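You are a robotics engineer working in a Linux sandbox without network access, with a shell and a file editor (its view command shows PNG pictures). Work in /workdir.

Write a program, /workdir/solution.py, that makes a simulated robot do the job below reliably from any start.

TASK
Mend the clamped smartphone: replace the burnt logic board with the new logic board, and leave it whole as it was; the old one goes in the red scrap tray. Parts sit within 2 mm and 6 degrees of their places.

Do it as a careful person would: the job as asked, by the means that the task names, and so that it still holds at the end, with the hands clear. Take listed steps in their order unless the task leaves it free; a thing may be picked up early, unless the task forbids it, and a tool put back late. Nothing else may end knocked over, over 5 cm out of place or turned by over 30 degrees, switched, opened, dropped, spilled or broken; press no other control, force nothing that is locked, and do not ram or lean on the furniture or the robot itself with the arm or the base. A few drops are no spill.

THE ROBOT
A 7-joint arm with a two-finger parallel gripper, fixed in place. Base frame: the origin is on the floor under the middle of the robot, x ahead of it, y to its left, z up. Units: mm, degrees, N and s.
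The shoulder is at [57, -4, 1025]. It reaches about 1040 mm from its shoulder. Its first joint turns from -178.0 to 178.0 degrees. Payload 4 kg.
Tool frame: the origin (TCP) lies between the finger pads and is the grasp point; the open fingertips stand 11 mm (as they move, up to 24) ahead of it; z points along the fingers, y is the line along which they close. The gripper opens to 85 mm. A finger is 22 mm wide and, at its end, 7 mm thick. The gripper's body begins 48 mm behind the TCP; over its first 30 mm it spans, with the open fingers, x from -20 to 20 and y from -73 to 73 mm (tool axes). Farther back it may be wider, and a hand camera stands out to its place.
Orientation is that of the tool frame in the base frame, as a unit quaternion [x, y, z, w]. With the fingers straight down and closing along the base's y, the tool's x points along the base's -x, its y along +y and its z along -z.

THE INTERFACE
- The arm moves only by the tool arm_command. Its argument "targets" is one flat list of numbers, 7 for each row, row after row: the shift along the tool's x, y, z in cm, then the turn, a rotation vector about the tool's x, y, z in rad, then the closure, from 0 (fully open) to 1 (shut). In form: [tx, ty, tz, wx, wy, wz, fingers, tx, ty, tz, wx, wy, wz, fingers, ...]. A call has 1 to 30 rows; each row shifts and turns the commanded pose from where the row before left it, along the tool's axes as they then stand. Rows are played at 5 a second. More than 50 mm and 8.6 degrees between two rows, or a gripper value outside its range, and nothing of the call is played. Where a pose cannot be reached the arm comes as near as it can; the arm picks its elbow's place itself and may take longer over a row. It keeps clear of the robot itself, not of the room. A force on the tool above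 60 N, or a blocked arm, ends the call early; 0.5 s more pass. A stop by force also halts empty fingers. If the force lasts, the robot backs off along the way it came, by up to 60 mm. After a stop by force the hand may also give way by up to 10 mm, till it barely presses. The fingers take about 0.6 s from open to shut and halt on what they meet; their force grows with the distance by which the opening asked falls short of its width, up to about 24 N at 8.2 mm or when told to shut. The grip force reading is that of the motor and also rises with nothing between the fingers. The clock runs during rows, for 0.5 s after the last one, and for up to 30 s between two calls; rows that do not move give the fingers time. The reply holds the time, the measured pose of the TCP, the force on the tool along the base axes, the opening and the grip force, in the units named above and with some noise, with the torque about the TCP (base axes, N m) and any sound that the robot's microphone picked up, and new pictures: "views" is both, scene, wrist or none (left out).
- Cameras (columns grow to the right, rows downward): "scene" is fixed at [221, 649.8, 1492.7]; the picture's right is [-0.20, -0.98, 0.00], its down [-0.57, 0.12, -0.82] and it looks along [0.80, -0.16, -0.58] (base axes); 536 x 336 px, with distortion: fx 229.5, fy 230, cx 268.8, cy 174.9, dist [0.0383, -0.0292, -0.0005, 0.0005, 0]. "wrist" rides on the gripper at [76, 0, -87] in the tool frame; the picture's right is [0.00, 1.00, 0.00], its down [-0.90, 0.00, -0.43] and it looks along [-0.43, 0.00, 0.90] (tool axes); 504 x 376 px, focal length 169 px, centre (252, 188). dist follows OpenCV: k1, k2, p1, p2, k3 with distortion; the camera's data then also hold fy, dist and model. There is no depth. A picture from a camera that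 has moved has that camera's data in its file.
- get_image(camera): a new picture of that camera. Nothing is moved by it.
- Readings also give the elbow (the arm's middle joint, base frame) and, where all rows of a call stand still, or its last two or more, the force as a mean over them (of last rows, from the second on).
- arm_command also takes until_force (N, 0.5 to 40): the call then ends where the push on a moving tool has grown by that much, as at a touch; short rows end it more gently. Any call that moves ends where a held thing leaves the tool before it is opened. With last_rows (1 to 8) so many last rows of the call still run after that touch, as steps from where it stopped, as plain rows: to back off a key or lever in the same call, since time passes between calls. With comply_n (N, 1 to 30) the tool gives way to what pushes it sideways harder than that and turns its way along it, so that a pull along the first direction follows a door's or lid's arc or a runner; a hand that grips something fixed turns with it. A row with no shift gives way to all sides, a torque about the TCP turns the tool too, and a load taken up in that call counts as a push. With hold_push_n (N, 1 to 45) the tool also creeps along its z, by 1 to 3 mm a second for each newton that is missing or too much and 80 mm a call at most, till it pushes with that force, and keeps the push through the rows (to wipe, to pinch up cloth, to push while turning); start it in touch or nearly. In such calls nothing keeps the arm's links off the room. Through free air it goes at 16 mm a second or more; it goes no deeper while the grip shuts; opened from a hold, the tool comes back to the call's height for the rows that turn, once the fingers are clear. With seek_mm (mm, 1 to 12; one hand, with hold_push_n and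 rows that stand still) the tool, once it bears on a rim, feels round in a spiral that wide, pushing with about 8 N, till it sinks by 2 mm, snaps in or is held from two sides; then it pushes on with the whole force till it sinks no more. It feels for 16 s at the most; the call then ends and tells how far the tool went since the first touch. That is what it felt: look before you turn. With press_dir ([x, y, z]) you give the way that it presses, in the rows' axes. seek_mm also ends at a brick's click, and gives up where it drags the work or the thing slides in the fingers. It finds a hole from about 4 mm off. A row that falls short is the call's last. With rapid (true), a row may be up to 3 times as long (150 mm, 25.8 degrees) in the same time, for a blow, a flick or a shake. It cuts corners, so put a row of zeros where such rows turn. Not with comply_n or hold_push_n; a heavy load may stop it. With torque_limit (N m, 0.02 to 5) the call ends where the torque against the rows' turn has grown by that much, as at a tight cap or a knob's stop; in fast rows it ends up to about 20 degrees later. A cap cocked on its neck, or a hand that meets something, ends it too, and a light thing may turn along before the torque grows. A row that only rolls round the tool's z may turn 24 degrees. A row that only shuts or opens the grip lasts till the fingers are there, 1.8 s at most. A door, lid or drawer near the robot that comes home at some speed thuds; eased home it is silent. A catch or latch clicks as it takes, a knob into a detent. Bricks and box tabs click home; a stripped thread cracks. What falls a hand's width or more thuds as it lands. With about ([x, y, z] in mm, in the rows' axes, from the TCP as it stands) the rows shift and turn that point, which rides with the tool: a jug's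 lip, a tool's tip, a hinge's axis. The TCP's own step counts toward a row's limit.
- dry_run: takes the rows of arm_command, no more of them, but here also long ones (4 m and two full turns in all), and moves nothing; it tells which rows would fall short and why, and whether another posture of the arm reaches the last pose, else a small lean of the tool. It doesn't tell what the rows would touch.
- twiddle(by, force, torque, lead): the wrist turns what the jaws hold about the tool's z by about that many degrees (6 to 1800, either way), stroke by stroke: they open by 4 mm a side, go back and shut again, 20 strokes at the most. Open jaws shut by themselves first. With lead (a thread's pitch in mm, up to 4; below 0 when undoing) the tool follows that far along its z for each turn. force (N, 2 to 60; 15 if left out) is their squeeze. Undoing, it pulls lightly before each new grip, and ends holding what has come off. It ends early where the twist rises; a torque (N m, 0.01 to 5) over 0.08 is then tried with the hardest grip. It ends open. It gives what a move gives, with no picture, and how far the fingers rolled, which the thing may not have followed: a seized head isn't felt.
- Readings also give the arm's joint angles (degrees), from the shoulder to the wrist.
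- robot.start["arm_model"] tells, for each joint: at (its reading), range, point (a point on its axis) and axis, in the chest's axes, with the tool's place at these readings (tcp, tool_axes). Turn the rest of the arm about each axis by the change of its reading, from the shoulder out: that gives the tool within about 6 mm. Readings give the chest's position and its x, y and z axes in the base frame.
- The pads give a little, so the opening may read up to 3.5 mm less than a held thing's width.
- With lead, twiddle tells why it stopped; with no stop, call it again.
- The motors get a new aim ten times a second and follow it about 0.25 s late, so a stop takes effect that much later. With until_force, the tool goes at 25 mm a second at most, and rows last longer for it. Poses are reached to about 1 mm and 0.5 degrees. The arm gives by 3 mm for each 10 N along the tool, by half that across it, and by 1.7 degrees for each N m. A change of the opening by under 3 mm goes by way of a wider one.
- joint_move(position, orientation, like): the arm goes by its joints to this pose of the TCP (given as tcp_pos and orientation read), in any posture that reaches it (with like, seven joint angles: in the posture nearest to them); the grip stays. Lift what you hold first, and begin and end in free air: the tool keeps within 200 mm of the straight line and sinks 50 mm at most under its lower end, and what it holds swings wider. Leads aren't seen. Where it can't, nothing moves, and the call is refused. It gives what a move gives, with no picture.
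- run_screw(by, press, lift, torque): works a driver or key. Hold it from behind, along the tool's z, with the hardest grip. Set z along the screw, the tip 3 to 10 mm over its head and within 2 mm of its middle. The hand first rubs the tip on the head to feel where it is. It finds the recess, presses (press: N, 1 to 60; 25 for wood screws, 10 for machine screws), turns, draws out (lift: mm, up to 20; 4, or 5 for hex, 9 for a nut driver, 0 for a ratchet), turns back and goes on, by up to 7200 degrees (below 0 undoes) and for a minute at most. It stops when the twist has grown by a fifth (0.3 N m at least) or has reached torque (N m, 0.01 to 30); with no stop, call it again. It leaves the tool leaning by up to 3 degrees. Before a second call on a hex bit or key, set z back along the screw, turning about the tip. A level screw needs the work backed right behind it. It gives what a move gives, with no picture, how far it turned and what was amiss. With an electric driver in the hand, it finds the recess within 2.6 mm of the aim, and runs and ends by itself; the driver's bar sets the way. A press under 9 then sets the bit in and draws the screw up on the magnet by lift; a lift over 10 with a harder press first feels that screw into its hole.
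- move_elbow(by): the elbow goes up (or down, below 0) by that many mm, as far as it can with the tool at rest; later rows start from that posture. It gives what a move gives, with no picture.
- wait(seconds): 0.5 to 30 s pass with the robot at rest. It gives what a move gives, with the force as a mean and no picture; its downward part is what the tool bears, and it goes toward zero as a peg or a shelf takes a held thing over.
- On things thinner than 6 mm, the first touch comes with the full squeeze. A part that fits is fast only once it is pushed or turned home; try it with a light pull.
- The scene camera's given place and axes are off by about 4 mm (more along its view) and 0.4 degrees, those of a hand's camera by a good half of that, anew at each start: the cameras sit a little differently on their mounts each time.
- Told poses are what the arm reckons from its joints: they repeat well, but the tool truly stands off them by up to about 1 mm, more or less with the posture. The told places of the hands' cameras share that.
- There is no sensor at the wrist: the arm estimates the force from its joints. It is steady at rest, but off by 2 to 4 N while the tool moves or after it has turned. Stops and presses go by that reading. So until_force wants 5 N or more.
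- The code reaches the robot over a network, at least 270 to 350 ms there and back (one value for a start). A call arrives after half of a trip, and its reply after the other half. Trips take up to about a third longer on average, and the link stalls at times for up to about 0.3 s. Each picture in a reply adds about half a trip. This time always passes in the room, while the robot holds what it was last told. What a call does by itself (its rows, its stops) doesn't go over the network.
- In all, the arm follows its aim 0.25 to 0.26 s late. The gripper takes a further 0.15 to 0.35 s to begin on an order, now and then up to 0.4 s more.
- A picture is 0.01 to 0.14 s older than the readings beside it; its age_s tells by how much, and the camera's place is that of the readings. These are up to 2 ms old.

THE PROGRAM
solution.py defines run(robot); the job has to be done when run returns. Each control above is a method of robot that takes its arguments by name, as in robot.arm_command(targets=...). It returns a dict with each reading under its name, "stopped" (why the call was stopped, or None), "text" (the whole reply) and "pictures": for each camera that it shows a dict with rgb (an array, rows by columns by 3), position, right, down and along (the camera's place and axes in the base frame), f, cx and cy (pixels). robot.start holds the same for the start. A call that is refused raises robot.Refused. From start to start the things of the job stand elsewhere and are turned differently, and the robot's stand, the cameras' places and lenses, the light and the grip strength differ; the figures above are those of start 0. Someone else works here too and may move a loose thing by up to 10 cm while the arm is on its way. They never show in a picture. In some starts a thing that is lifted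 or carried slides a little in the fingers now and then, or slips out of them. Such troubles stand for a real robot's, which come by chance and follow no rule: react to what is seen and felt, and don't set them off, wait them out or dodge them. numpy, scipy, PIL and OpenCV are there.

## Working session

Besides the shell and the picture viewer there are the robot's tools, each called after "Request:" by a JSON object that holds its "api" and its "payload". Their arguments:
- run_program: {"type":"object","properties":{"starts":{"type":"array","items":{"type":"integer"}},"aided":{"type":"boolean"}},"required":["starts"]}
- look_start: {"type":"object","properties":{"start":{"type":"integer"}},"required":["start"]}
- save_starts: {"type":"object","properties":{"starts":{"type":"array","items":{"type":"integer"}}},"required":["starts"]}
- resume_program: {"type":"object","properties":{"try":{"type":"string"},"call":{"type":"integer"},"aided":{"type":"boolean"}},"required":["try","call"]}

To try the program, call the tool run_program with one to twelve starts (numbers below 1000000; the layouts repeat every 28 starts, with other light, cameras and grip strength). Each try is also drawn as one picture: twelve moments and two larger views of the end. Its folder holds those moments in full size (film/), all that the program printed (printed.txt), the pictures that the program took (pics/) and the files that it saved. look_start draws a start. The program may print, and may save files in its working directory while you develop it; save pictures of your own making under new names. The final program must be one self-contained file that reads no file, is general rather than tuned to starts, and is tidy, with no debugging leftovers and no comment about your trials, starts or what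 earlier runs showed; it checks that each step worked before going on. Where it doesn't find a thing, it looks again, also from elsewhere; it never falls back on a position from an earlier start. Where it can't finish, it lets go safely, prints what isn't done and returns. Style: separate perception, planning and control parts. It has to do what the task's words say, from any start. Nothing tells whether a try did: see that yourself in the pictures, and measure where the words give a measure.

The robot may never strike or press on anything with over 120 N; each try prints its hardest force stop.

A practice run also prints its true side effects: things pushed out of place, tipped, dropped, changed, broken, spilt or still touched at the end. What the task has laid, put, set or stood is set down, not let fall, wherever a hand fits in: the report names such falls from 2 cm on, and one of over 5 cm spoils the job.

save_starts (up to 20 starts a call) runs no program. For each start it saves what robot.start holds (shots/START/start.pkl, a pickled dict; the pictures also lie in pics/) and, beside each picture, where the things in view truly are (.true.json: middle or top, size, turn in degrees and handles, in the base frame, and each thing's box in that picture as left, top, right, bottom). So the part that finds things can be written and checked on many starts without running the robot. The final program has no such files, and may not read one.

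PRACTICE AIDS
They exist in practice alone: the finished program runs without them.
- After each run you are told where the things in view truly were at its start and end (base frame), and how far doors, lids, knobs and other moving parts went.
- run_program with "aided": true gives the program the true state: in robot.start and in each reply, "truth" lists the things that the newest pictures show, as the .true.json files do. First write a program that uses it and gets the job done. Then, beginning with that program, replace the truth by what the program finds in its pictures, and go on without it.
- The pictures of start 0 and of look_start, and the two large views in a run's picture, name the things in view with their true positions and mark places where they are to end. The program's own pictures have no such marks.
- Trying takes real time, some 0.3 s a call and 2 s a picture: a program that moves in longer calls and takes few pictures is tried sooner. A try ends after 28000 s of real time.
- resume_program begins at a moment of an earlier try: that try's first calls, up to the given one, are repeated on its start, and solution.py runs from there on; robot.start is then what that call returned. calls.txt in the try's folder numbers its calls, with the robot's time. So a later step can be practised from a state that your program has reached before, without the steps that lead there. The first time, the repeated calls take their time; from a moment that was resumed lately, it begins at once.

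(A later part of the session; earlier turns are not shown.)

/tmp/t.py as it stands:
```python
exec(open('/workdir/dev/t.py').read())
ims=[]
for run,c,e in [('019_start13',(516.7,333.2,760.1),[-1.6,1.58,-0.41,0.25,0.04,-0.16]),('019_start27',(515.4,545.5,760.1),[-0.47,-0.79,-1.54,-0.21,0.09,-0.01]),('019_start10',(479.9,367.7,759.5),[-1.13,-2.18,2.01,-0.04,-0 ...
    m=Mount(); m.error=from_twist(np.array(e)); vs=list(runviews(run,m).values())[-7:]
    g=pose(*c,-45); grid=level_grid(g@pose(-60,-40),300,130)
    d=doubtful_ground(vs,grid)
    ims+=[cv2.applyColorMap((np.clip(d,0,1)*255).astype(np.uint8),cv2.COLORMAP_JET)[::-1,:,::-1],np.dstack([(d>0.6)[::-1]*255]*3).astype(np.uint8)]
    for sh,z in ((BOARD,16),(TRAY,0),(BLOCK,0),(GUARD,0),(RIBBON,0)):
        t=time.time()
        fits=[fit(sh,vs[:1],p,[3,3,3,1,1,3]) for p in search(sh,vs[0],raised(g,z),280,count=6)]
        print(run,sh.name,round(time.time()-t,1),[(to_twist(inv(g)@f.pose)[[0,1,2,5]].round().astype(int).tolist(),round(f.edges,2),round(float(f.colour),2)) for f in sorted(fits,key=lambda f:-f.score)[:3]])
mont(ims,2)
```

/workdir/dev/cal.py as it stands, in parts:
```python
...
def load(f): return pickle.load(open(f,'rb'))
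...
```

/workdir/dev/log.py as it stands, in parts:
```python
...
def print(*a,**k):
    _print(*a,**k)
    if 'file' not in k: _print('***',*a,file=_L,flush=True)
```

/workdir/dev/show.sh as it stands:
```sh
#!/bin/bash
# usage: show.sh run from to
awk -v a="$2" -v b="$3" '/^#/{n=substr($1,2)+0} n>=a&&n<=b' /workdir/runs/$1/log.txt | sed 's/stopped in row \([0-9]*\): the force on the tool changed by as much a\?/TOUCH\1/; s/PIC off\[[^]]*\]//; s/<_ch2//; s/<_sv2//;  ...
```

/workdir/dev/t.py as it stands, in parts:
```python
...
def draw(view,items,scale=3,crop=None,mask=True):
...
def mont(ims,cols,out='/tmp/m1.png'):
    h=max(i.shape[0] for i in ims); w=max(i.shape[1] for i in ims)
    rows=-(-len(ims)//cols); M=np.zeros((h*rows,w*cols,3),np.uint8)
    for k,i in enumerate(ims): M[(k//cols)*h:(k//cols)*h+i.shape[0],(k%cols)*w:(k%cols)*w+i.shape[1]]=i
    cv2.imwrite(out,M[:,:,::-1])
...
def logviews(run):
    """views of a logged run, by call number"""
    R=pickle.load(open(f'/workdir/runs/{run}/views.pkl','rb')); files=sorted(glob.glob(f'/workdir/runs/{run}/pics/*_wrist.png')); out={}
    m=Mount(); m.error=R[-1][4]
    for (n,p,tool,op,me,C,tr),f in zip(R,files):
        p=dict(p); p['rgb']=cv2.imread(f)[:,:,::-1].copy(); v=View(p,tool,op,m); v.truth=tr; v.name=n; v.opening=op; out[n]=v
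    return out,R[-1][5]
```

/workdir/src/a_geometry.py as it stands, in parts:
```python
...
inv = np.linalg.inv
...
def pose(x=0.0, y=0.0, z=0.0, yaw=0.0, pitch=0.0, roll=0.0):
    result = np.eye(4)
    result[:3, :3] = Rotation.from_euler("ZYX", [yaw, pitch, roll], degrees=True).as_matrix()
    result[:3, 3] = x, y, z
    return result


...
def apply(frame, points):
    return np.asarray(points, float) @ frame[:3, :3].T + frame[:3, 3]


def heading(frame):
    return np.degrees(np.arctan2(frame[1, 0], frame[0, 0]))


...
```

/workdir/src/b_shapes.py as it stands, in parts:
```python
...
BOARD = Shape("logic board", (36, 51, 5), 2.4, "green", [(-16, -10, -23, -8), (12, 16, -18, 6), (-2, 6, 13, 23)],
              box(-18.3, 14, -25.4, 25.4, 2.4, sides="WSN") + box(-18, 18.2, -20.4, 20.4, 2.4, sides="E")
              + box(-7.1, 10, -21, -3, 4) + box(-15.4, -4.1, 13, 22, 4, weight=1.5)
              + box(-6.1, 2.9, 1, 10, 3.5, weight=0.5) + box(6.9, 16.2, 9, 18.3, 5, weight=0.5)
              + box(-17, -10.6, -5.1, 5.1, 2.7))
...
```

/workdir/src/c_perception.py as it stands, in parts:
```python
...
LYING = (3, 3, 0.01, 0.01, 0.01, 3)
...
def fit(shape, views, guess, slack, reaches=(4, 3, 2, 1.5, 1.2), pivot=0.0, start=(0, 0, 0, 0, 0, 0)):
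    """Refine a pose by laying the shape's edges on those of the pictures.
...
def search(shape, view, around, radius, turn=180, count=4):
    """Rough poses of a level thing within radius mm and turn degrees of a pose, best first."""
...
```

Request:
{"api": "run_program", "payload": {"starts": [3,27,5,6], "aided": true}}

```text
start 3: the program ran to its end; ended at 386 s after 209 calls; force stops 0; side effects: none; picture: runs/024_start3/film.png
truly, at the start (base frame, mm): new logic board middle [494.0, 513.0, 779.0], turned -46.0 degrees; back shell middle [551.0, 368.0, 784.0], turned -45.0 degrees; red scrap tray top [662.0, 236.0, 764.0], turned -45.0 degrees; small block rest middle [494.0, 513.0, 768.0], turned -46.0 degrees
truly, at the end (base frame, mm): back shell middle [551.0, 368.0, 784.0], turned -45.0 degrees; burnt logic board middle [650.0, 240.0, 767.0], turned -44.0 degrees; red scrap tray top [663.0, 236.0, 764.0], turned -45.0 degrees; ribbed rest middle [634.0, 422.0, 768.0], turned -45.0 degrees; small block rest middle [494.0, 513.0, 768.0], turned -46.0 degrees; red scrap tray middle [663.0, 236.0, 769.0], turned -45.0 degrees; data cable USB plug middle [590.0, 547.0, 764.0], turned -45.0 degrees; soldering iron cord middle [664.0, 526.0, 765.0]; soldering iron middle [831.0, 457.0, 785.0], turned 45.0 degrees; soldering station middle [652.0, 636.0, 783.0], turned -45.0 degrees; sim tray middle [578.0, 643.0, 761.0], turned -124.0 degrees; iron rest middle [824.0, 449.0, 776.0], turned -45.0 degrees; soldering station dial middle [613.0, 672.0, 780.0], turned to 0.0 degrees (shut 0.0, open 140.0); stencil pouch middle [607.0, 693.0, 761.0], turned -134.0 degrees; gasket card middle [549.0, 709.0, 769.0], turned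 -132.0 degrees; connector strip middle [525.0, 708.0, 766.0], turned -42.0 degrees
truly, parts that move: soldering station dial turns from 0 (shut) to 140 (open) degrees: 0 at the start, 0 to 0 on the way, 0 at the end
done: take the back shell off
done: take the board guard off
done: take the ribbon connector off
done: put the burnt logic board in the scrap tray
new logic board: it slipped out of the fingers
done: fit the new logic board
done: fit the ribbon connector
done: fit the board guard
done: fit the back shell

start 27: the program ran to its end; ended at 235 s after 117 calls; force stops 0; side effects: none; picture: runs/024_start27/film.png
truly, at the start (base frame, mm): new logic board middle [358.0, 651.0, 779.0], turned -41.0 degrees; back shell middle [516.0, 545.0, 784.0], turned -45.0 degrees; red scrap tray top [627.0, 412.0, 764.0], turned -45.0 degrees
truly, at the end (base frame, mm): new logic board middle [357.0, 651.0, 779.0], turned -42.0 degrees; ribbon connector middle [536.0, 394.0, 761.0], turned -45.0 degrees; board guard middle [385.0, 554.0, 762.0], turned -45.0 degrees; back shell middle [456.0, 484.0, 764.0], turned -45.0 degrees; burnt logic board middle [616.0, 418.0, 767.0], turned -44.0 degrees; red scrap tray top [628.0, 413.0, 764.0], turned -45.0 degrees; small block rest middle [358.0, 651.0, 768.0], turned -41.0 degrees; data cable USB plug middle [555.0, 723.0, 764.0], turned -45.0 degrees; ribbed rest middle [599.0, 599.0, 768.0], turned -45.0 degrees; sim tray middle [542.0, 820.0, 761.0], turned -124.0 degrees; data cable middle [358.0, 915.0, 762.0]; connector strip middle [489.0, 885.0, 766.0], turned -42.0 degrees; soldering iron cord middle [629.0, 702.0, 765.0]; gasket card middle [514.0, 886.0, 769.0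], turned -132.0 degrees; connector strip middle [501.0, 899.0, 766.0], turned -42.0 degrees; soldering station dial middle [577.0, 849.0, 780.0], turned to 0.0 degrees (shut 0.0, open 140.0)
truly, parts that move: top pedestal drawer slides from 0 (shut) to 455 (open) mm: 0 at the start, 0 to 0 on the way, 0 at the end; soldering station dial turns from 0 (shut) to 140 (open) degrees: 0 at the start, 0 to 0 on the way, 0 at the end
done: take the back shell off
done: take the board guard off
done: take the ribbon connector off
done: put the burnt logic board in the scrap tray
stopped: there is no free spot on the bench for the new logic board
not done: fit the new logic board; fit the ribbon connector; fit the board guard; fit the back shell

start 5: the program ran to its end; ended at 364 s after 194 calls; force stops 0; side effects: none; picture: runs/024_start5/film.png
truly, at the start (base frame, mm): new logic board middle [396.0, 541.0, 779.0], turned -78.0 degrees; back shell middle [481.0, 368.0, 784.0], turned -45.0 degrees; red scrap tray top [592.0, 236.0, 764.0], turned -45.0 degrees; small block rest middle [396.0, 541.0, 768.0], turned -78.0 degrees
truly, at the end (base frame, mm): back shell middle [481.0, 368.0, 784.0], turned -45.0 degrees; burnt logic board middle [582.0, 242.0, 767.0], turned -44.0 degrees; red scrap tray top [592.0, 236.0, 764.0], turned -45.0 degrees; ribbed rest middle [563.0, 422.0, 768.0], turned -45.0 degrees; red scrap tray middle [592.0, 236.0, 769.0], turned -45.0 degrees; data cable USB plug middle [520.0, 547.0, 764.0], turned -45.0 degrees; small block rest middle [396.0, 541.0, 768.0], turned -78.0 degrees; soldering iron cord middle [593.0, 526.0, 765.0]; soldering iron middle [761.0, 457.0, 785.0], turned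 45.0 degrees; soldering station middle [581.0, 636.0, 783.0], turned -45.0 degrees; sim tray middle [507.0, 643.0, 761.0], turned -124.0 degrees; iron rest middle [753.0, 449.0, 776.0], turned -45.0 degrees; parts tray middle [484.0, 742.0, 770.0], turned -132.0 degrees; soldering tile middle [855.0, 347.0, 761.0], turned -45.0 degrees; rosin tub lid middle [617.0, 744.0, 784.0], turned -95.0 degrees; glass dish middle [813.0, 601.0, 776.0], turned -45.0 degrees
truly, parts that move: soldering station dial turns from 0 (shut) to 140 (open) degrees: 0 at the start, 0 to 0 on the way, 0 at the end; top pedestal drawer slides from 0 (shut) to 455 (open) mm: 0 at the start, 0 to 0 on the way, 0 at the end
done: take the back shell off
done: take the board guard off
done: take the ribbon connector off
done: put the burnt logic board in the scrap tray
done: fit the new logic board
done: fit the ribbon connector
done: fit the board guard
done: fit the back shell

start 6: the program ran to its end; ended at 415 s after 209 calls; force stops 0; side effects: none; picture: runs/024_start6/film.png
truly, at the start (base frame, mm): new logic board middle [470.0, 537.0, 779.0], turned -69.0 degrees; back shell middle [552.0, 368.0, 784.0], turned -45.0 degrees; red scrap tray top [663.0, 235.0, 764.0], turned -45.0 degrees; small block rest middle [470.0, 537.0, 768.0], turned -69.0 degrees
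truly, at the end (base frame, mm): back shell middle [552.0, 368.0, 784.0], turned -45.0 degrees; burnt logic board middle [652.0, 242.0, 767.0], turned -44.0 degrees; red scrap tray top [662.0, 236.0, 764.0], turned -45.0 degrees; ribbed rest middle [634.0, 422.0, 768.0], turned -45.0 degrees; red scrap tray middle [662.0, 236.0, 769.0], turned -45.0 degrees; data cable USB plug middle [591.0, 546.0, 764.0], turned -45.0 degrees; small block rest middle [470.0, 537.0, 768.0], turned -69.0 degrees; soldering iron cord middle [664.0, 525.0, 765.0]; soldering iron middle [832.0, 457.0, 785.0], turned 45.0 degrees; soldering station middle [652.0, 636.0, 783.0], turned -45.0 degrees; sim tray middle [578.0, 643.0, 761.0], turned -124.0 degrees; iron rest middle [824.0, 449.0, 776.0], turned -45.0 degrees; soldering station dial middle [613.0, 672.0, 780.0], turned to 0.0 degrees (shut 0.0, open 140.0); stencil pouch middle [608.0, 692.0, 761.0], turned -134.0 degrees; blue repair board middle [900.0, 367.0, 765.0], turned -36.0 degrees; soldering tile middle [926.0, 346.0, 761.0], turned -45.0 degrees
truly, parts that move: soldering station dial turns from 0 (shut) to 140 (open) degrees: 0 at the start, 0 to 0 on the way, 0 at the end
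done: take the back shell off
done: take the board guard off
done: take the ribbon connector off
done: put the burnt logic board in the scrap tray
done: fit the new logic board
done: fit the ribbon connector
done: fit the board guard
done: fit the back shell
```

```bash
cd /workdir && cat > dev/sum.py <<'E'
import sys,re,glob
for pat in sys.argv[1:]:
  for d in sorted(glob.glob(f'/workdir/runs/{pat}*'),key=lambda s:(s.split('_start')[0],int(s.split('start')[1]))):
    L=open(d+'/log.txt').read().splitlines(); out=[]; n=0; push=0; cur=[]; low=1
    for l in L:
        if l.startswith('#'):
            n=int(l.split()[0][1:]); t=l.split()[1]
            if 'install<' in l and 'PIC' in l and 'let_go' not in l: push+=1
            if 'set_opening<let_go' in l: cur.append('@'+','.join(str(round(float(x))) for x in re.search(r'tip\[([^]]*)\]',l).group(1).split()))
            if 'look_from<look_for' in l: cur.append('L')
        elif 'in hand' in l:
            v=[float(x) for x in re.search(r'\[(.*)\]',l).group(1).split()]
            if abs(v[0])>1.5 or abs(v[1])>1.2 or abs(v[2])>1.3 or max(map(abs,v[3:]))>2:
                s=f'H{v}'.replace(' ','')
                if not any(c.split(':')[-1][:4]==s[:4] for c in cur): cur.append(f'#{n}:'+s)
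        elif l.startswith('*** done'):
            out.append(l.split()[-2 if l.endswith('off') else -1][:5]+(f'x{push}' if push>1 else '')+' '+' '.join(c for c in cur if not (c[0]=='@' and push and c is cur[-1]))); push=0; cur=[]
        elif l.startswith('***'): cur.append(f'#{n}!'+l[4:70])
    print(d.split('/')[-1],t,' | '.join(o.strip() for o in out),' '.join(cur))
E
python3 dev/sum.py 022 024; dev/show.sh 024_start3 96 125 | grep -v "home_in\|fit.*check_hold" | cut -c1-120 | head -40
```

```text
022_start1 t380.6 shell @-179,-50 | guard #46!board guard: the fingers closed to 0.0 mm #55!board guard: the fingers closed to 0.0 mm @-281,-37 | conne @34,-68 | tray @156,-25 | board @82,-79 | conne | guard | shell 
022_start2 t372.4 shell @-20,-86 | guard @-270,-33 | conne @150,-98 | tray @157,-23 | board @-326,-76 | conne | guard | shell 
022_start3 t396.4 shell @-180,-39 | guard #46!board guard: the fingers closed to 0.0 mm #61!board guard: it slipped out of the fingers L L #76!board guard: the fingers closed to 0.0 mm #87:H[1.6,0.3,0.6,-0.2,0.0,-1.0] @-226,40 | conne @33,-68 | tray @156,-27 | board | conne | guard | shell 
022_start4 t331.1 shell @1,-86 | guard @-114,87 | conne @-82,-78 | tray @157,-24 | board | conne | guard | shell 
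022_start22 t391.6 shell @-180,-50 | guard #42!board guard: the fingers closed to 0.0 mm @-282,-67 | conne @33,-67 | tray @157,-26 | boardx2 @70,-76 | conne L L | guard | shell 
022_start27 t93.1  #29!stopped: there is no free spot on the bench for the back shell #29!not done: take the back shell off; take the board guard off; take 
024_start3 t386.1 shell @-179,-38 | guard @-220,39 | conne @33,-68 | tray @162,-21 | board #105!new logic board: it slipped out of the fingers L L | conne | guard | shell 
024_start5 t364.0 shell @-180,-50 | guard @-278,2 | conne @34,-67 | tray @164,-18 | board | conne | guard | shell 
024_start6 t414.6 shell @-180,-50 | guard @-267,27 | conne #64:H[-1.4,0.2,2.5,-0.2,3.5,-0.1] @34,-68 | tray @163,-18 | board #104:H[0.4,0.4,0.1,0.4,-5.2,0.3] @78,-87 L L | conne #153:H[-1.5,-0.1,1.9,0.1,2.7,0.8] | guard | shell 
024_start27 t234.7 shell @1,-86 | guard @-94,-87 | conne @166,-93 | tray @164,-18 #110!stopped: there is no free spot on the bench for the new logic boar #110!not done: fit the new logic board; fit the ribbon connector; fit t
#96 t198.0 rise<sight tip[161.6 -21 ] low45.5 y-180 p-14.7 w55.9 F[0 1 -1] 
#97 t200.8 sight<pick tip[-140.4 60.9] low45.4 y179 p-15.2 w55.9 F[1 0 -1] 
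#98 t202.1 sight<pick tip[-141.2 61.2] low36.4 y179 p-15.0 w55.9 F[0 1 0] 
 fit board sight<pick n1 [-143.6 61.5 16.1 0 0 -1 ] d[-0.6 0 0 0 0 0 ] e0.88 c0.76 s1.00
#101 t206.4 feel_down<pick tip[-141.3 61.3] low16.4 y179 p-15.0 w55.9 F[0 0 0] 
#102 t208.4 set_opening<pick tip[-141.1 61.4] low15.4 y179 p-15.0 w50.8 F[0 0 0] 
 fit board pick<transfer n1 [-142.6 61.2 16.1 0 0 -1.1] d[1 -0.2 0 0 0 -0.1] e0.85 c0.71 s0.82
#103 t210.5 pick<transfer tip[-141.4 61.1] low24.2 y179 p-15.0 w50.8 F[1 0 -2] 
#104 t211.7 carry<pick tip[-142.3 60.7] low34.3 y179 p-15.0 w50.8 F[0 0 0] TRUE[492.0, 513.0, 798.0] -46.0 0
 in hand vs nominal [0.9 0 0.3 -0.2 -0.2 -0.3]
#105 t214.1 carry<install tip[-33.8 25.1] low33.4 y179 p-15.3 w42.1 F[2 0 -1] stopped in row 8: the held thing left the 
*** new logic board: it slipped out of the fingers
#106 t215.5 rise<recover tip[-35.4 24.9] low54.8 y179 p-15.0 w42.1 F[1 0 -2] 
#107 t216.9 sight<pick tip[-35.5 25.2] low23.1 y179 p-15.1 w55.9 F[2 0 6] 
 fit board sight<pick n1 [-33.4 25.7 0 0 0 -2.1] d[2.5 0.7 0 0 0 -0.7] e0.18 c0.19 s1.00
#108 t218.6 rise<look_for tip[-35.9 24.3] low66.5 y179 p-15.0 w55.9 F[2 0 -2] 
#109 t222.8 look_from<look_for tip[-46.7 -91.1] low72.8 y85 p24.9 w84.9 F[3 0 0] 
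 fit board look_for<sight n1 [-100.2 56.6 3.9 2.8 17.2 -2.2] d[1.2 -3.1 3.9 1.8 17.4 4.2] e0.76 c0.87 s1.00
 fit board look_for<sight n1 [-99.3 54.7 6.7 1.2 18 -1.9] d[-2.4 2.8 -5.3 0.1 18 4.6] e0.77 c0.87 s1.00
 fit board look_for<sight n1 [-36.6 13.5 12.8 4.2 -0.8 -90.7] d[0.6 -0.4 0.8 3.1 2.2 0.8] e0.56 c0.44 s1.00
 fit board look_for<sight n1 [-97.9 52 10.9 -1 17.3 -1.7] d[-3.7 6.3 -13.1 -1.2 17.3 -0.2] e0.74 c0.88 s1.00
 fit board look_for<sight n1 [-36.4 11.9 16.6 1.5 -2.6 -90.4] d[-2.7 0 -7.4 2.6 -0.8 -3.9] e0.56 c0.43 s1.00
#110 t226.5 look_from<look_for tip[5.7 -65.5] low70.3 y85 p-0.1 w84.9 F[3 0 0] 
 fit board look_for<sight n2 [-99.1 54.2 6.7 0.6 19.4 -1.5] d[0.2 -0.5 0.1 -0.6 1.4 0.3] e0.80 c0.84 s1.00
 fit board look_for<sight n2 [-99.1 54.2 6.6 0.5 19.5 -1.5] d[0.2 -2.2 3.1 -2.3 2.2 0.3] e0.80 c0.84 s1.00
 fit board look_for<sight n2 [-99 54.2 6.8 0.6 19.2 -1.5] d[0 2.2 -4.3 1.5 2 0.4] e0.81 c0.84 s1.00
 fit board look_for<sight n2 [-36.5 10.2 19 4.9 -11.9 -91.5] d[3 0.4 6.4 7.5 -6.6 -0.8] e0.52 c0.45 s1.00
#111 t230.5 sight<pick tip[-98.3 53.9] low46.2 y179 p4.5 w55.9 F[2 0 0] 
#112 t231.7 sight<pick tip[-97.6 53.6] low27.2 y178 p4.5 w55.9 F[1 1 0] 
 fit board sight<pick n1 [-100 54.3 7.1 0.5 19.2 -2 ] d[-1 0.1 0 0 0 -0.5] e0.74 c0.77 s1.00
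#117 t238.0 feel_down<pick tip[-96.5 53.8] low8.2 y178 p4.0 w55.9 F[1 0 1] 
#119 t241.0 set_opening<pick tip[-96.5 54 ] low7.5 y178 p4.0 w50.8 F[1 0 0] 
 fit board pick<transfer n1 [-100.1 54.2 7.1 0.6 19.2 -1.3] d[-0.1 -0.1 0 0 0 0.7] e0.74 c0.69 s0.81
#120 t243.2 pick<transfer tip[-96.6 53.5] low16.7 y178 p4.0 w50.8 F[0 0 -1] 
#121 t245.2 carry<pick tip[-97.2 53.3] low35.6 y178 p-15.3 w50.8 F[-1 -1 -1] TRUE[519.0, 476.0, 798.0] -46.0 2
 in hand vs nominal [0 0.1 0.3 -0.1 0.3 0.5]
#122 t248.0 carry<install tip[43.2 -0.2] low35.6 y179 p-15.4 w50.8 F[-1 0 -1] TRUE[580.0, 339.0, 798.0] -46.0 2
 in hand vs nominal [0.5 0 -0.3 -0.4 1.8 0.3]
#123 t249.6 install<transfer tip[42.7 0.5] low27.1 y179 p-17.1 w50.8 F[0 -1 -2] TRUE[580.0, 340.0, 790.0] -45.0 0
 in hand vs nominal [0.4 0.2 -0.3 -0.4 1.8 0.3]
```

```bash
cd /workdir && for r in 022_start22 024_start6; do n=$(grep -m1 "look_from<look_for" runs/$r/log.txt | cut -d' ' -f1 | tr -d '#'); echo == $r $n; dev/show.sh $r $((n-2)) $((n+3)) | grep -v "home_in\|fit.*look_for.* n1" | cut -c1-120; done; echo; dev/show.sh 024_start6 60 68 | cut -c1-130;  dev/show.sh 024_start6 101 112 | cut -c1-130
```

```text
== 022_start22 147
#145 t277.3 sight<pick tip[34 -67.2] low19.6 y180 p-12.2 w15.6 F[0 -1 1] 
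 fit nector sight<pick n1 [-11.9 -68.5 0 0 0 0.7] d[-1.5 -1.3 0 0 0 0.9] e0.08 c0.00 s1.00
#146 t279.0 rise<look_for tip[33.6 -67.4] low69.8 y180 p-12.2 w15.6 F[-1 1 1] 
#147 t282.8 look_from<look_for tip[12.5 -182.5] low73.2 y102 p25.3 w84.9 F[1 3 1] 
#148 t286.9 look_from<look_for tip[56.1 -141.6] low70.6 y101 p0.2 w84.9 F[-1 4 2] 
 fit nector look_for<sight n2 [-57.3 -81.4 0.3 3.2 -0.8 0 ] d[-0.1 0.2 -0.9 -0.2 0.6 0.4] e0.93 c0.99 s1.00
 fit nector look_for<sight n2 [-57.3 -81.5 0.3 2.7 -0.9 0 ] d[-2.3 2.2 -6.3 1.6 4.4 1.6] e0.92 c0.99 s1.00
 fit nector look_for<sight n2 [-54 -89.8 21.2 -7.5 -0.7 -0.2] d[1 -1.9 3.4 -3.1 -3.2 -1.3] e0.52 c0.46 s1.00
#149 t290.3 sight<pick tip[-12.7 -80.8] low45.2 y180 p-12.2 w15.6 F[-1 1 0] 
#150 t291.5 sight<pick tip[-12.9 -81.6] low19.5 y180 p-12.2 w15.6 F[-2 1 1] 
 fit nector sight<pick n1 [-57.3 -81.3 0 0 0 -0.3] d[0 0.2 0 0 0 -0.2] e0.96 c1.00 s1.00
== 024_start6 115
#113 t241.0 sight<pick tip[86.5 -87.5] low23.8 y-180 p-8.7 w55.2 F[0 1 -1] 
 fit board sight<pick n1 [82.8 -86.4 3 -0.3 5.9 1.3] d[-1 -0.1 0 0 0 1.5] e0.49 c0.72 s1.00
#114 t243.0 rise<look_for tip[86.6 -87.4] low70.1 y180 p-8.6 w55.2 F[0 0 -3] 
#115 t247.5 look_from<look_for tip[47.5 -198.2] low73.5 y72 p25.1 w85.2 F[4 1 -1] 
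#116 t251.2 look_from<look_for tip[105 -185] low70.7 y72 p-0.1 w85.2 F[3 1 1] 
 fit board look_for<sight n2 [84.9 -87 0.3 -0.4 2.2 -0.2] d[0.5 0.5 -1.5 -0.4 -3.4 -1.2] e0.73 c0.82 s1.00
 fit board look_for<sight n2 [84.9 -87 0.2 -0.5 2.2 -0.2] d[0 -0.4 0.2 -1.6 -1.9 -1.3] e0.72 c0.82 s1.00
 fit board look_for<sight n2 [84.9 -87 0.3 -0.3 2.5 -0.2] d[4.5 5.4 -10.2 -4.3 -10.7 -3 ] e0.74 c0.82 s1.00
#117 t255.5 sight<pick tip[87.2 -87.6] low44.9 y-180 p-14.9 w55.2 F[-1 -2 0] 
#118 t256.8 sight<pick tip[87 -87.6] low20.3 y180 p-14.9 w55.2 F[1 0 -1] 
 fit board sight<pick n1 [85.4 -86.3 0 0 0 -0.3] d[0.5 0.7 0 0 0 -0.1] e0.70 c0.70 s1.00

#60 t142.7 feel_down<pick tip[33.7 -0.2] low21.9 y180 p-12.1 w16.0 F[-1 -2 6] 
#61 t143.9 ease<pick tip[33.7 -0.6] low22.1 y180 p-12.1 w15.6 F[0 -1 2] 
#62 t146.0 set_opening<pick tip[33.7 -0.4] low22.2 y180 p-12.2 w12.0 F[0 0 3] 
 fit nector pick<transfer n1 [-10.8 0.1 22 0 0 0.2] d[-0.1 0.3 0 0 0 0.4] e0.81 c0.99 s0.84
#63 t148.2 pick<transfer tip[33.8 0.1] low30.4 y180 p-12.3 w12.0 F[0 -1 -1] ['heard: pop']
#64 t149.5 carry<pick tip[33.8 0.2] low36.3 y180 p-12.3 w12.0 F[0 -1 -1] TRUE[544.0, 376.0, 798.0] -45.0 0
 fit nector check_hold n1 [-10.8 0.7 36.1 0 0 0.2] d[-0.1 0 0 0 0.1 -0.1] e0.75 c0.99 s0.83
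 fit nector check_hold n1 [-11.9 0.5 38.8 0 3.1 -0.2] d[-1.1 -0.2 2.7 0 3.2 -0.5] e0.87 c0.98 s0.85
 in hand vs nominal [-1.4 0.2 2.5 -0.2 3.5 -0.1]
#65 t151.6 carry<park tip[34.7 -68.4] low34.6 y180 p-15.1 w12.0 F[0 1 -1] TRUE[496.0, 327.0, 794.0] -45.0 3
 fit nector check_hold n1 [-10.8 -68 35.4 0.3 0.3 -0.1] d[0.1 0.1 0 0 0 0.1] e0.73 c0.96 s0.86
 fit nector check_hold n1 [-10 -67.9 33.6 0.4 -1.8 0 ] d[0.9 0.2 -1.8 0.1 -2.2 0.2] e0.75 c0.96 s0.86
 in hand vs nominal [-1.3 0.3 2.5 -0.2 3.4 0 ]
#66 t155.0 feel_down<lower_onto tip[33.9 -67.8] low4.6 y180 p-15.1 w12.0 F[0 0 1] 
#67 t157.5 feel_down<lower_onto tip[33.8 -67.5] low0.3 y180 p-15.1 w12.0 F[0 0 1] TOUCH8 
#68 t159.3 feel_down<lower_onto tip[33.8 -67.5] low0.3 y180 p-15.1 w12.0 F[-1 -1 7] 
#101 t214.9 feel_down<pick tip[-184.2 64.2] low18.4 y156 p12.1 w58.8 F[0 0 1] 
#102 t217.0 set_opening<pick tip[-184.5 64.4] low17.0 y156 p12.1 w50.8 F[0 0 1] 
 fit board pick<transfer n1 [-177.4 61.5 16.6 0 0 -24.1] d[-0.2 0 0 0 0 0 ] e0.66 c0.61 s0.81
#103 t219.2 pick<transfer tip[-184.5 63.9] low25.9 y156 p12.1 w50.8 F[0 0 -3] 
#104 t220.4 carry<pick tip[-184.6 63.4] low36.7 y156 p12.1 w50.8 F[1 1 -3] TRUE[469.0, 536.0, 798.0] -69.0 0
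 fit board check_hold n1 [-177.5 60.5 36.2 0 0.1 -24 ] d[0 0 0 0 0.1 0.1] e0.60 c0.59 s0.81
 fit board check_hold n1 [-177 60.4 36.9 -0.8 -5.2 -23.9] d[0.5 0.1 0.6 0.3 -5.2 0.2] e0.73 c0.55 s0.81
 in hand vs nominal [0.4 0.4 0.1 0.4 -5.2 0.3]
#105 t224.9 carry<park tip[77 -86.4] low36.4 y179 p17.0 w50.8 F[-1 1 -2] TRUE[550.0, 247.0, 798.0] -45.0 5
 fit board check_hold n1 [84.5 -86.2 36.7 -0.1 -0.2 -0.8] d[-0.4 -0.1 -0.1 0 0.1 -0.7] e0.64 c0.84 s0.81
 fit board check_hold n1 [83.9 -86.3 37.2 -0.6 6.1 -0.2] d[-1.1 -0.2 0.4 -0.4 6.4 -0.1] e0.82 c0.80 s0.81
 in hand vs nominal [-0.7 0.2 0.5 0 1.2 0.2]
#106 t228.5 feel_down<lower_onto tip[77.2 -86.8] low5.9 y179 p17.0 w50.8 F[0 -1 0] 
#107 t230.9 feel_down<lower_onto tip[77.4 -86.6] low2.4 y179 p16.8 w50.8 F[0 0 1] TOUCH7 
#108 t232.6 feel_down<lower_onto tip[77.5 -86.1] low2.0 y180 p16.8 w50.8 F[-2 0 6] 
#109 t233.8 ease<let_go tip[77.5 -86 ] low2.1 y180 p16.9 w50.8 F[0 0 3] 
#110 t235.9 set_opening<let_go tip[77.5 -86.6] low3.1 y180 p16.9 w59.2 F[0 0 0] 
#111 t237.3 let_go<park tip[77.5 -87 ] low11.6 y180 p16.9 w59.2 F[0 0 -1] 
#112 t238.8 let_go<park tip[78.2 -86.5] low25.4 y180 p16.8 w59.2 F[0 1 -1] 
 fit board let_go<park n1 [83.8 -86.4 2.9 -0.4 5.9 -0.1] d[-0.6 -0.4 0 0 0 0 ] e0.71 c0.82 s1.00
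```

```bash
cd /workdir && cat > dev/slides.py <<'E'
exec(open('/workdir/dev/t.py').read())
names=['back shell','board guard','ribbon connector','burnt logic board','new logic board']
for pat in sys.argv[1:]:
  for d in sorted(glob.glob(f'/workdir/runs/{pat}*')):
    R=pickle.load(open(d+'/views.pkl','rb')); L={int(l.split()[0][1:]):l for l in open(d+'/log.txt') if l.startswith('#')}
    ref=None; out=[]
    for n,p,tool,op,me,C,tr in R:
        l=L[n]
        if 'set_opening<pick' in l:
            c=[(np.linalg.norm(np.array(t['centre'])-apply(tool,[0,0,22])),t) for t in tr or [] if t['name'] in names and abs(op-t['size'][1])<3]
            ref=None
            if c:
                t=min(c,key=lambda a:a[0])[1]; ref=(t['name'],apply(inv(tool),t['centre']),t['yaw']-heading(tool),t['tilt'])
        elif ref and 'TRUE' in l:
            for t in tr:
                if t['name']==ref[0]:
                    dd=apply(inv(tool),t['centre'])-ref[1]
                    if np.linalg.norm(dd)>1.7 or t['tilt']>2: out.append(f"#{n} {ref[0][-5:]} {dd.round(1)} tilt{t['tilt']}")
    print(d.split('/')[-1],'; '.join(out))
E
python3 dev/slides.py 022 024
```

```text
022_start1 #67 board [-0.3 -0.  14.3] tilt0
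022_start2 #48 board [ 0.1  0.  14.1] tilt0
022_start22 #55 board [-0.4  0.  13.1] tilt0; #73 ector [0.1 1.  1.4] tilt2; #74 ector [0.6 0.9 1.4] tilt2
022_start27 
022_start3 #59 board [ 0.1 -0.8 14.2] tilt0
022_start4 #47 board [-0.1  0.4 13.2] tilt0; #48 board [-152.4  -86.7   13.4] tilt0
024_start27 #47 board [ 1.6  0.3 13.8] tilt0
024_start3 #45 board [ 1.6 -0.7 14.3] tilt0; #105 board [68.4 27.1 11.8] tilt21
024_start5 #45 board [ 2.1 -1.4 14.3] tilt0
024_start6 #65 ector [1.1 0.1 0.4] tilt3; #105 board [ 0.1 -0.7  0.7] tilt5
```

```bash
cd /workdir && cat > /tmp/a.py <<'E'
exec(open('/workdir/dev/t.py').read())
ims=[]
for run,ns in (('024_start6',[(102,(-177.4,61.5,16.6,-24.1)),(118,(85.4,-86.3,0,-0.3))]),('024_start3',[(102,(-142.6,61.2,16.1,-1.1)),(98,(-143.6,61.5,16.1,-1))])):
    V,C=logviews(run)
    for n,p in ns:
        f=fit(BOARD,[V[n]],C@pose(*p),LYING); print(f.edges)
        ims.append(draw(V[n],[(BOARD,f.pose)],7,crop=620,mask=False))
mont(ims,2)
E
python3 /tmp/a.py
```

```text
0.6573425629822007
0.7063888619818232
0.8483121219834835
0.8835109342410065
```

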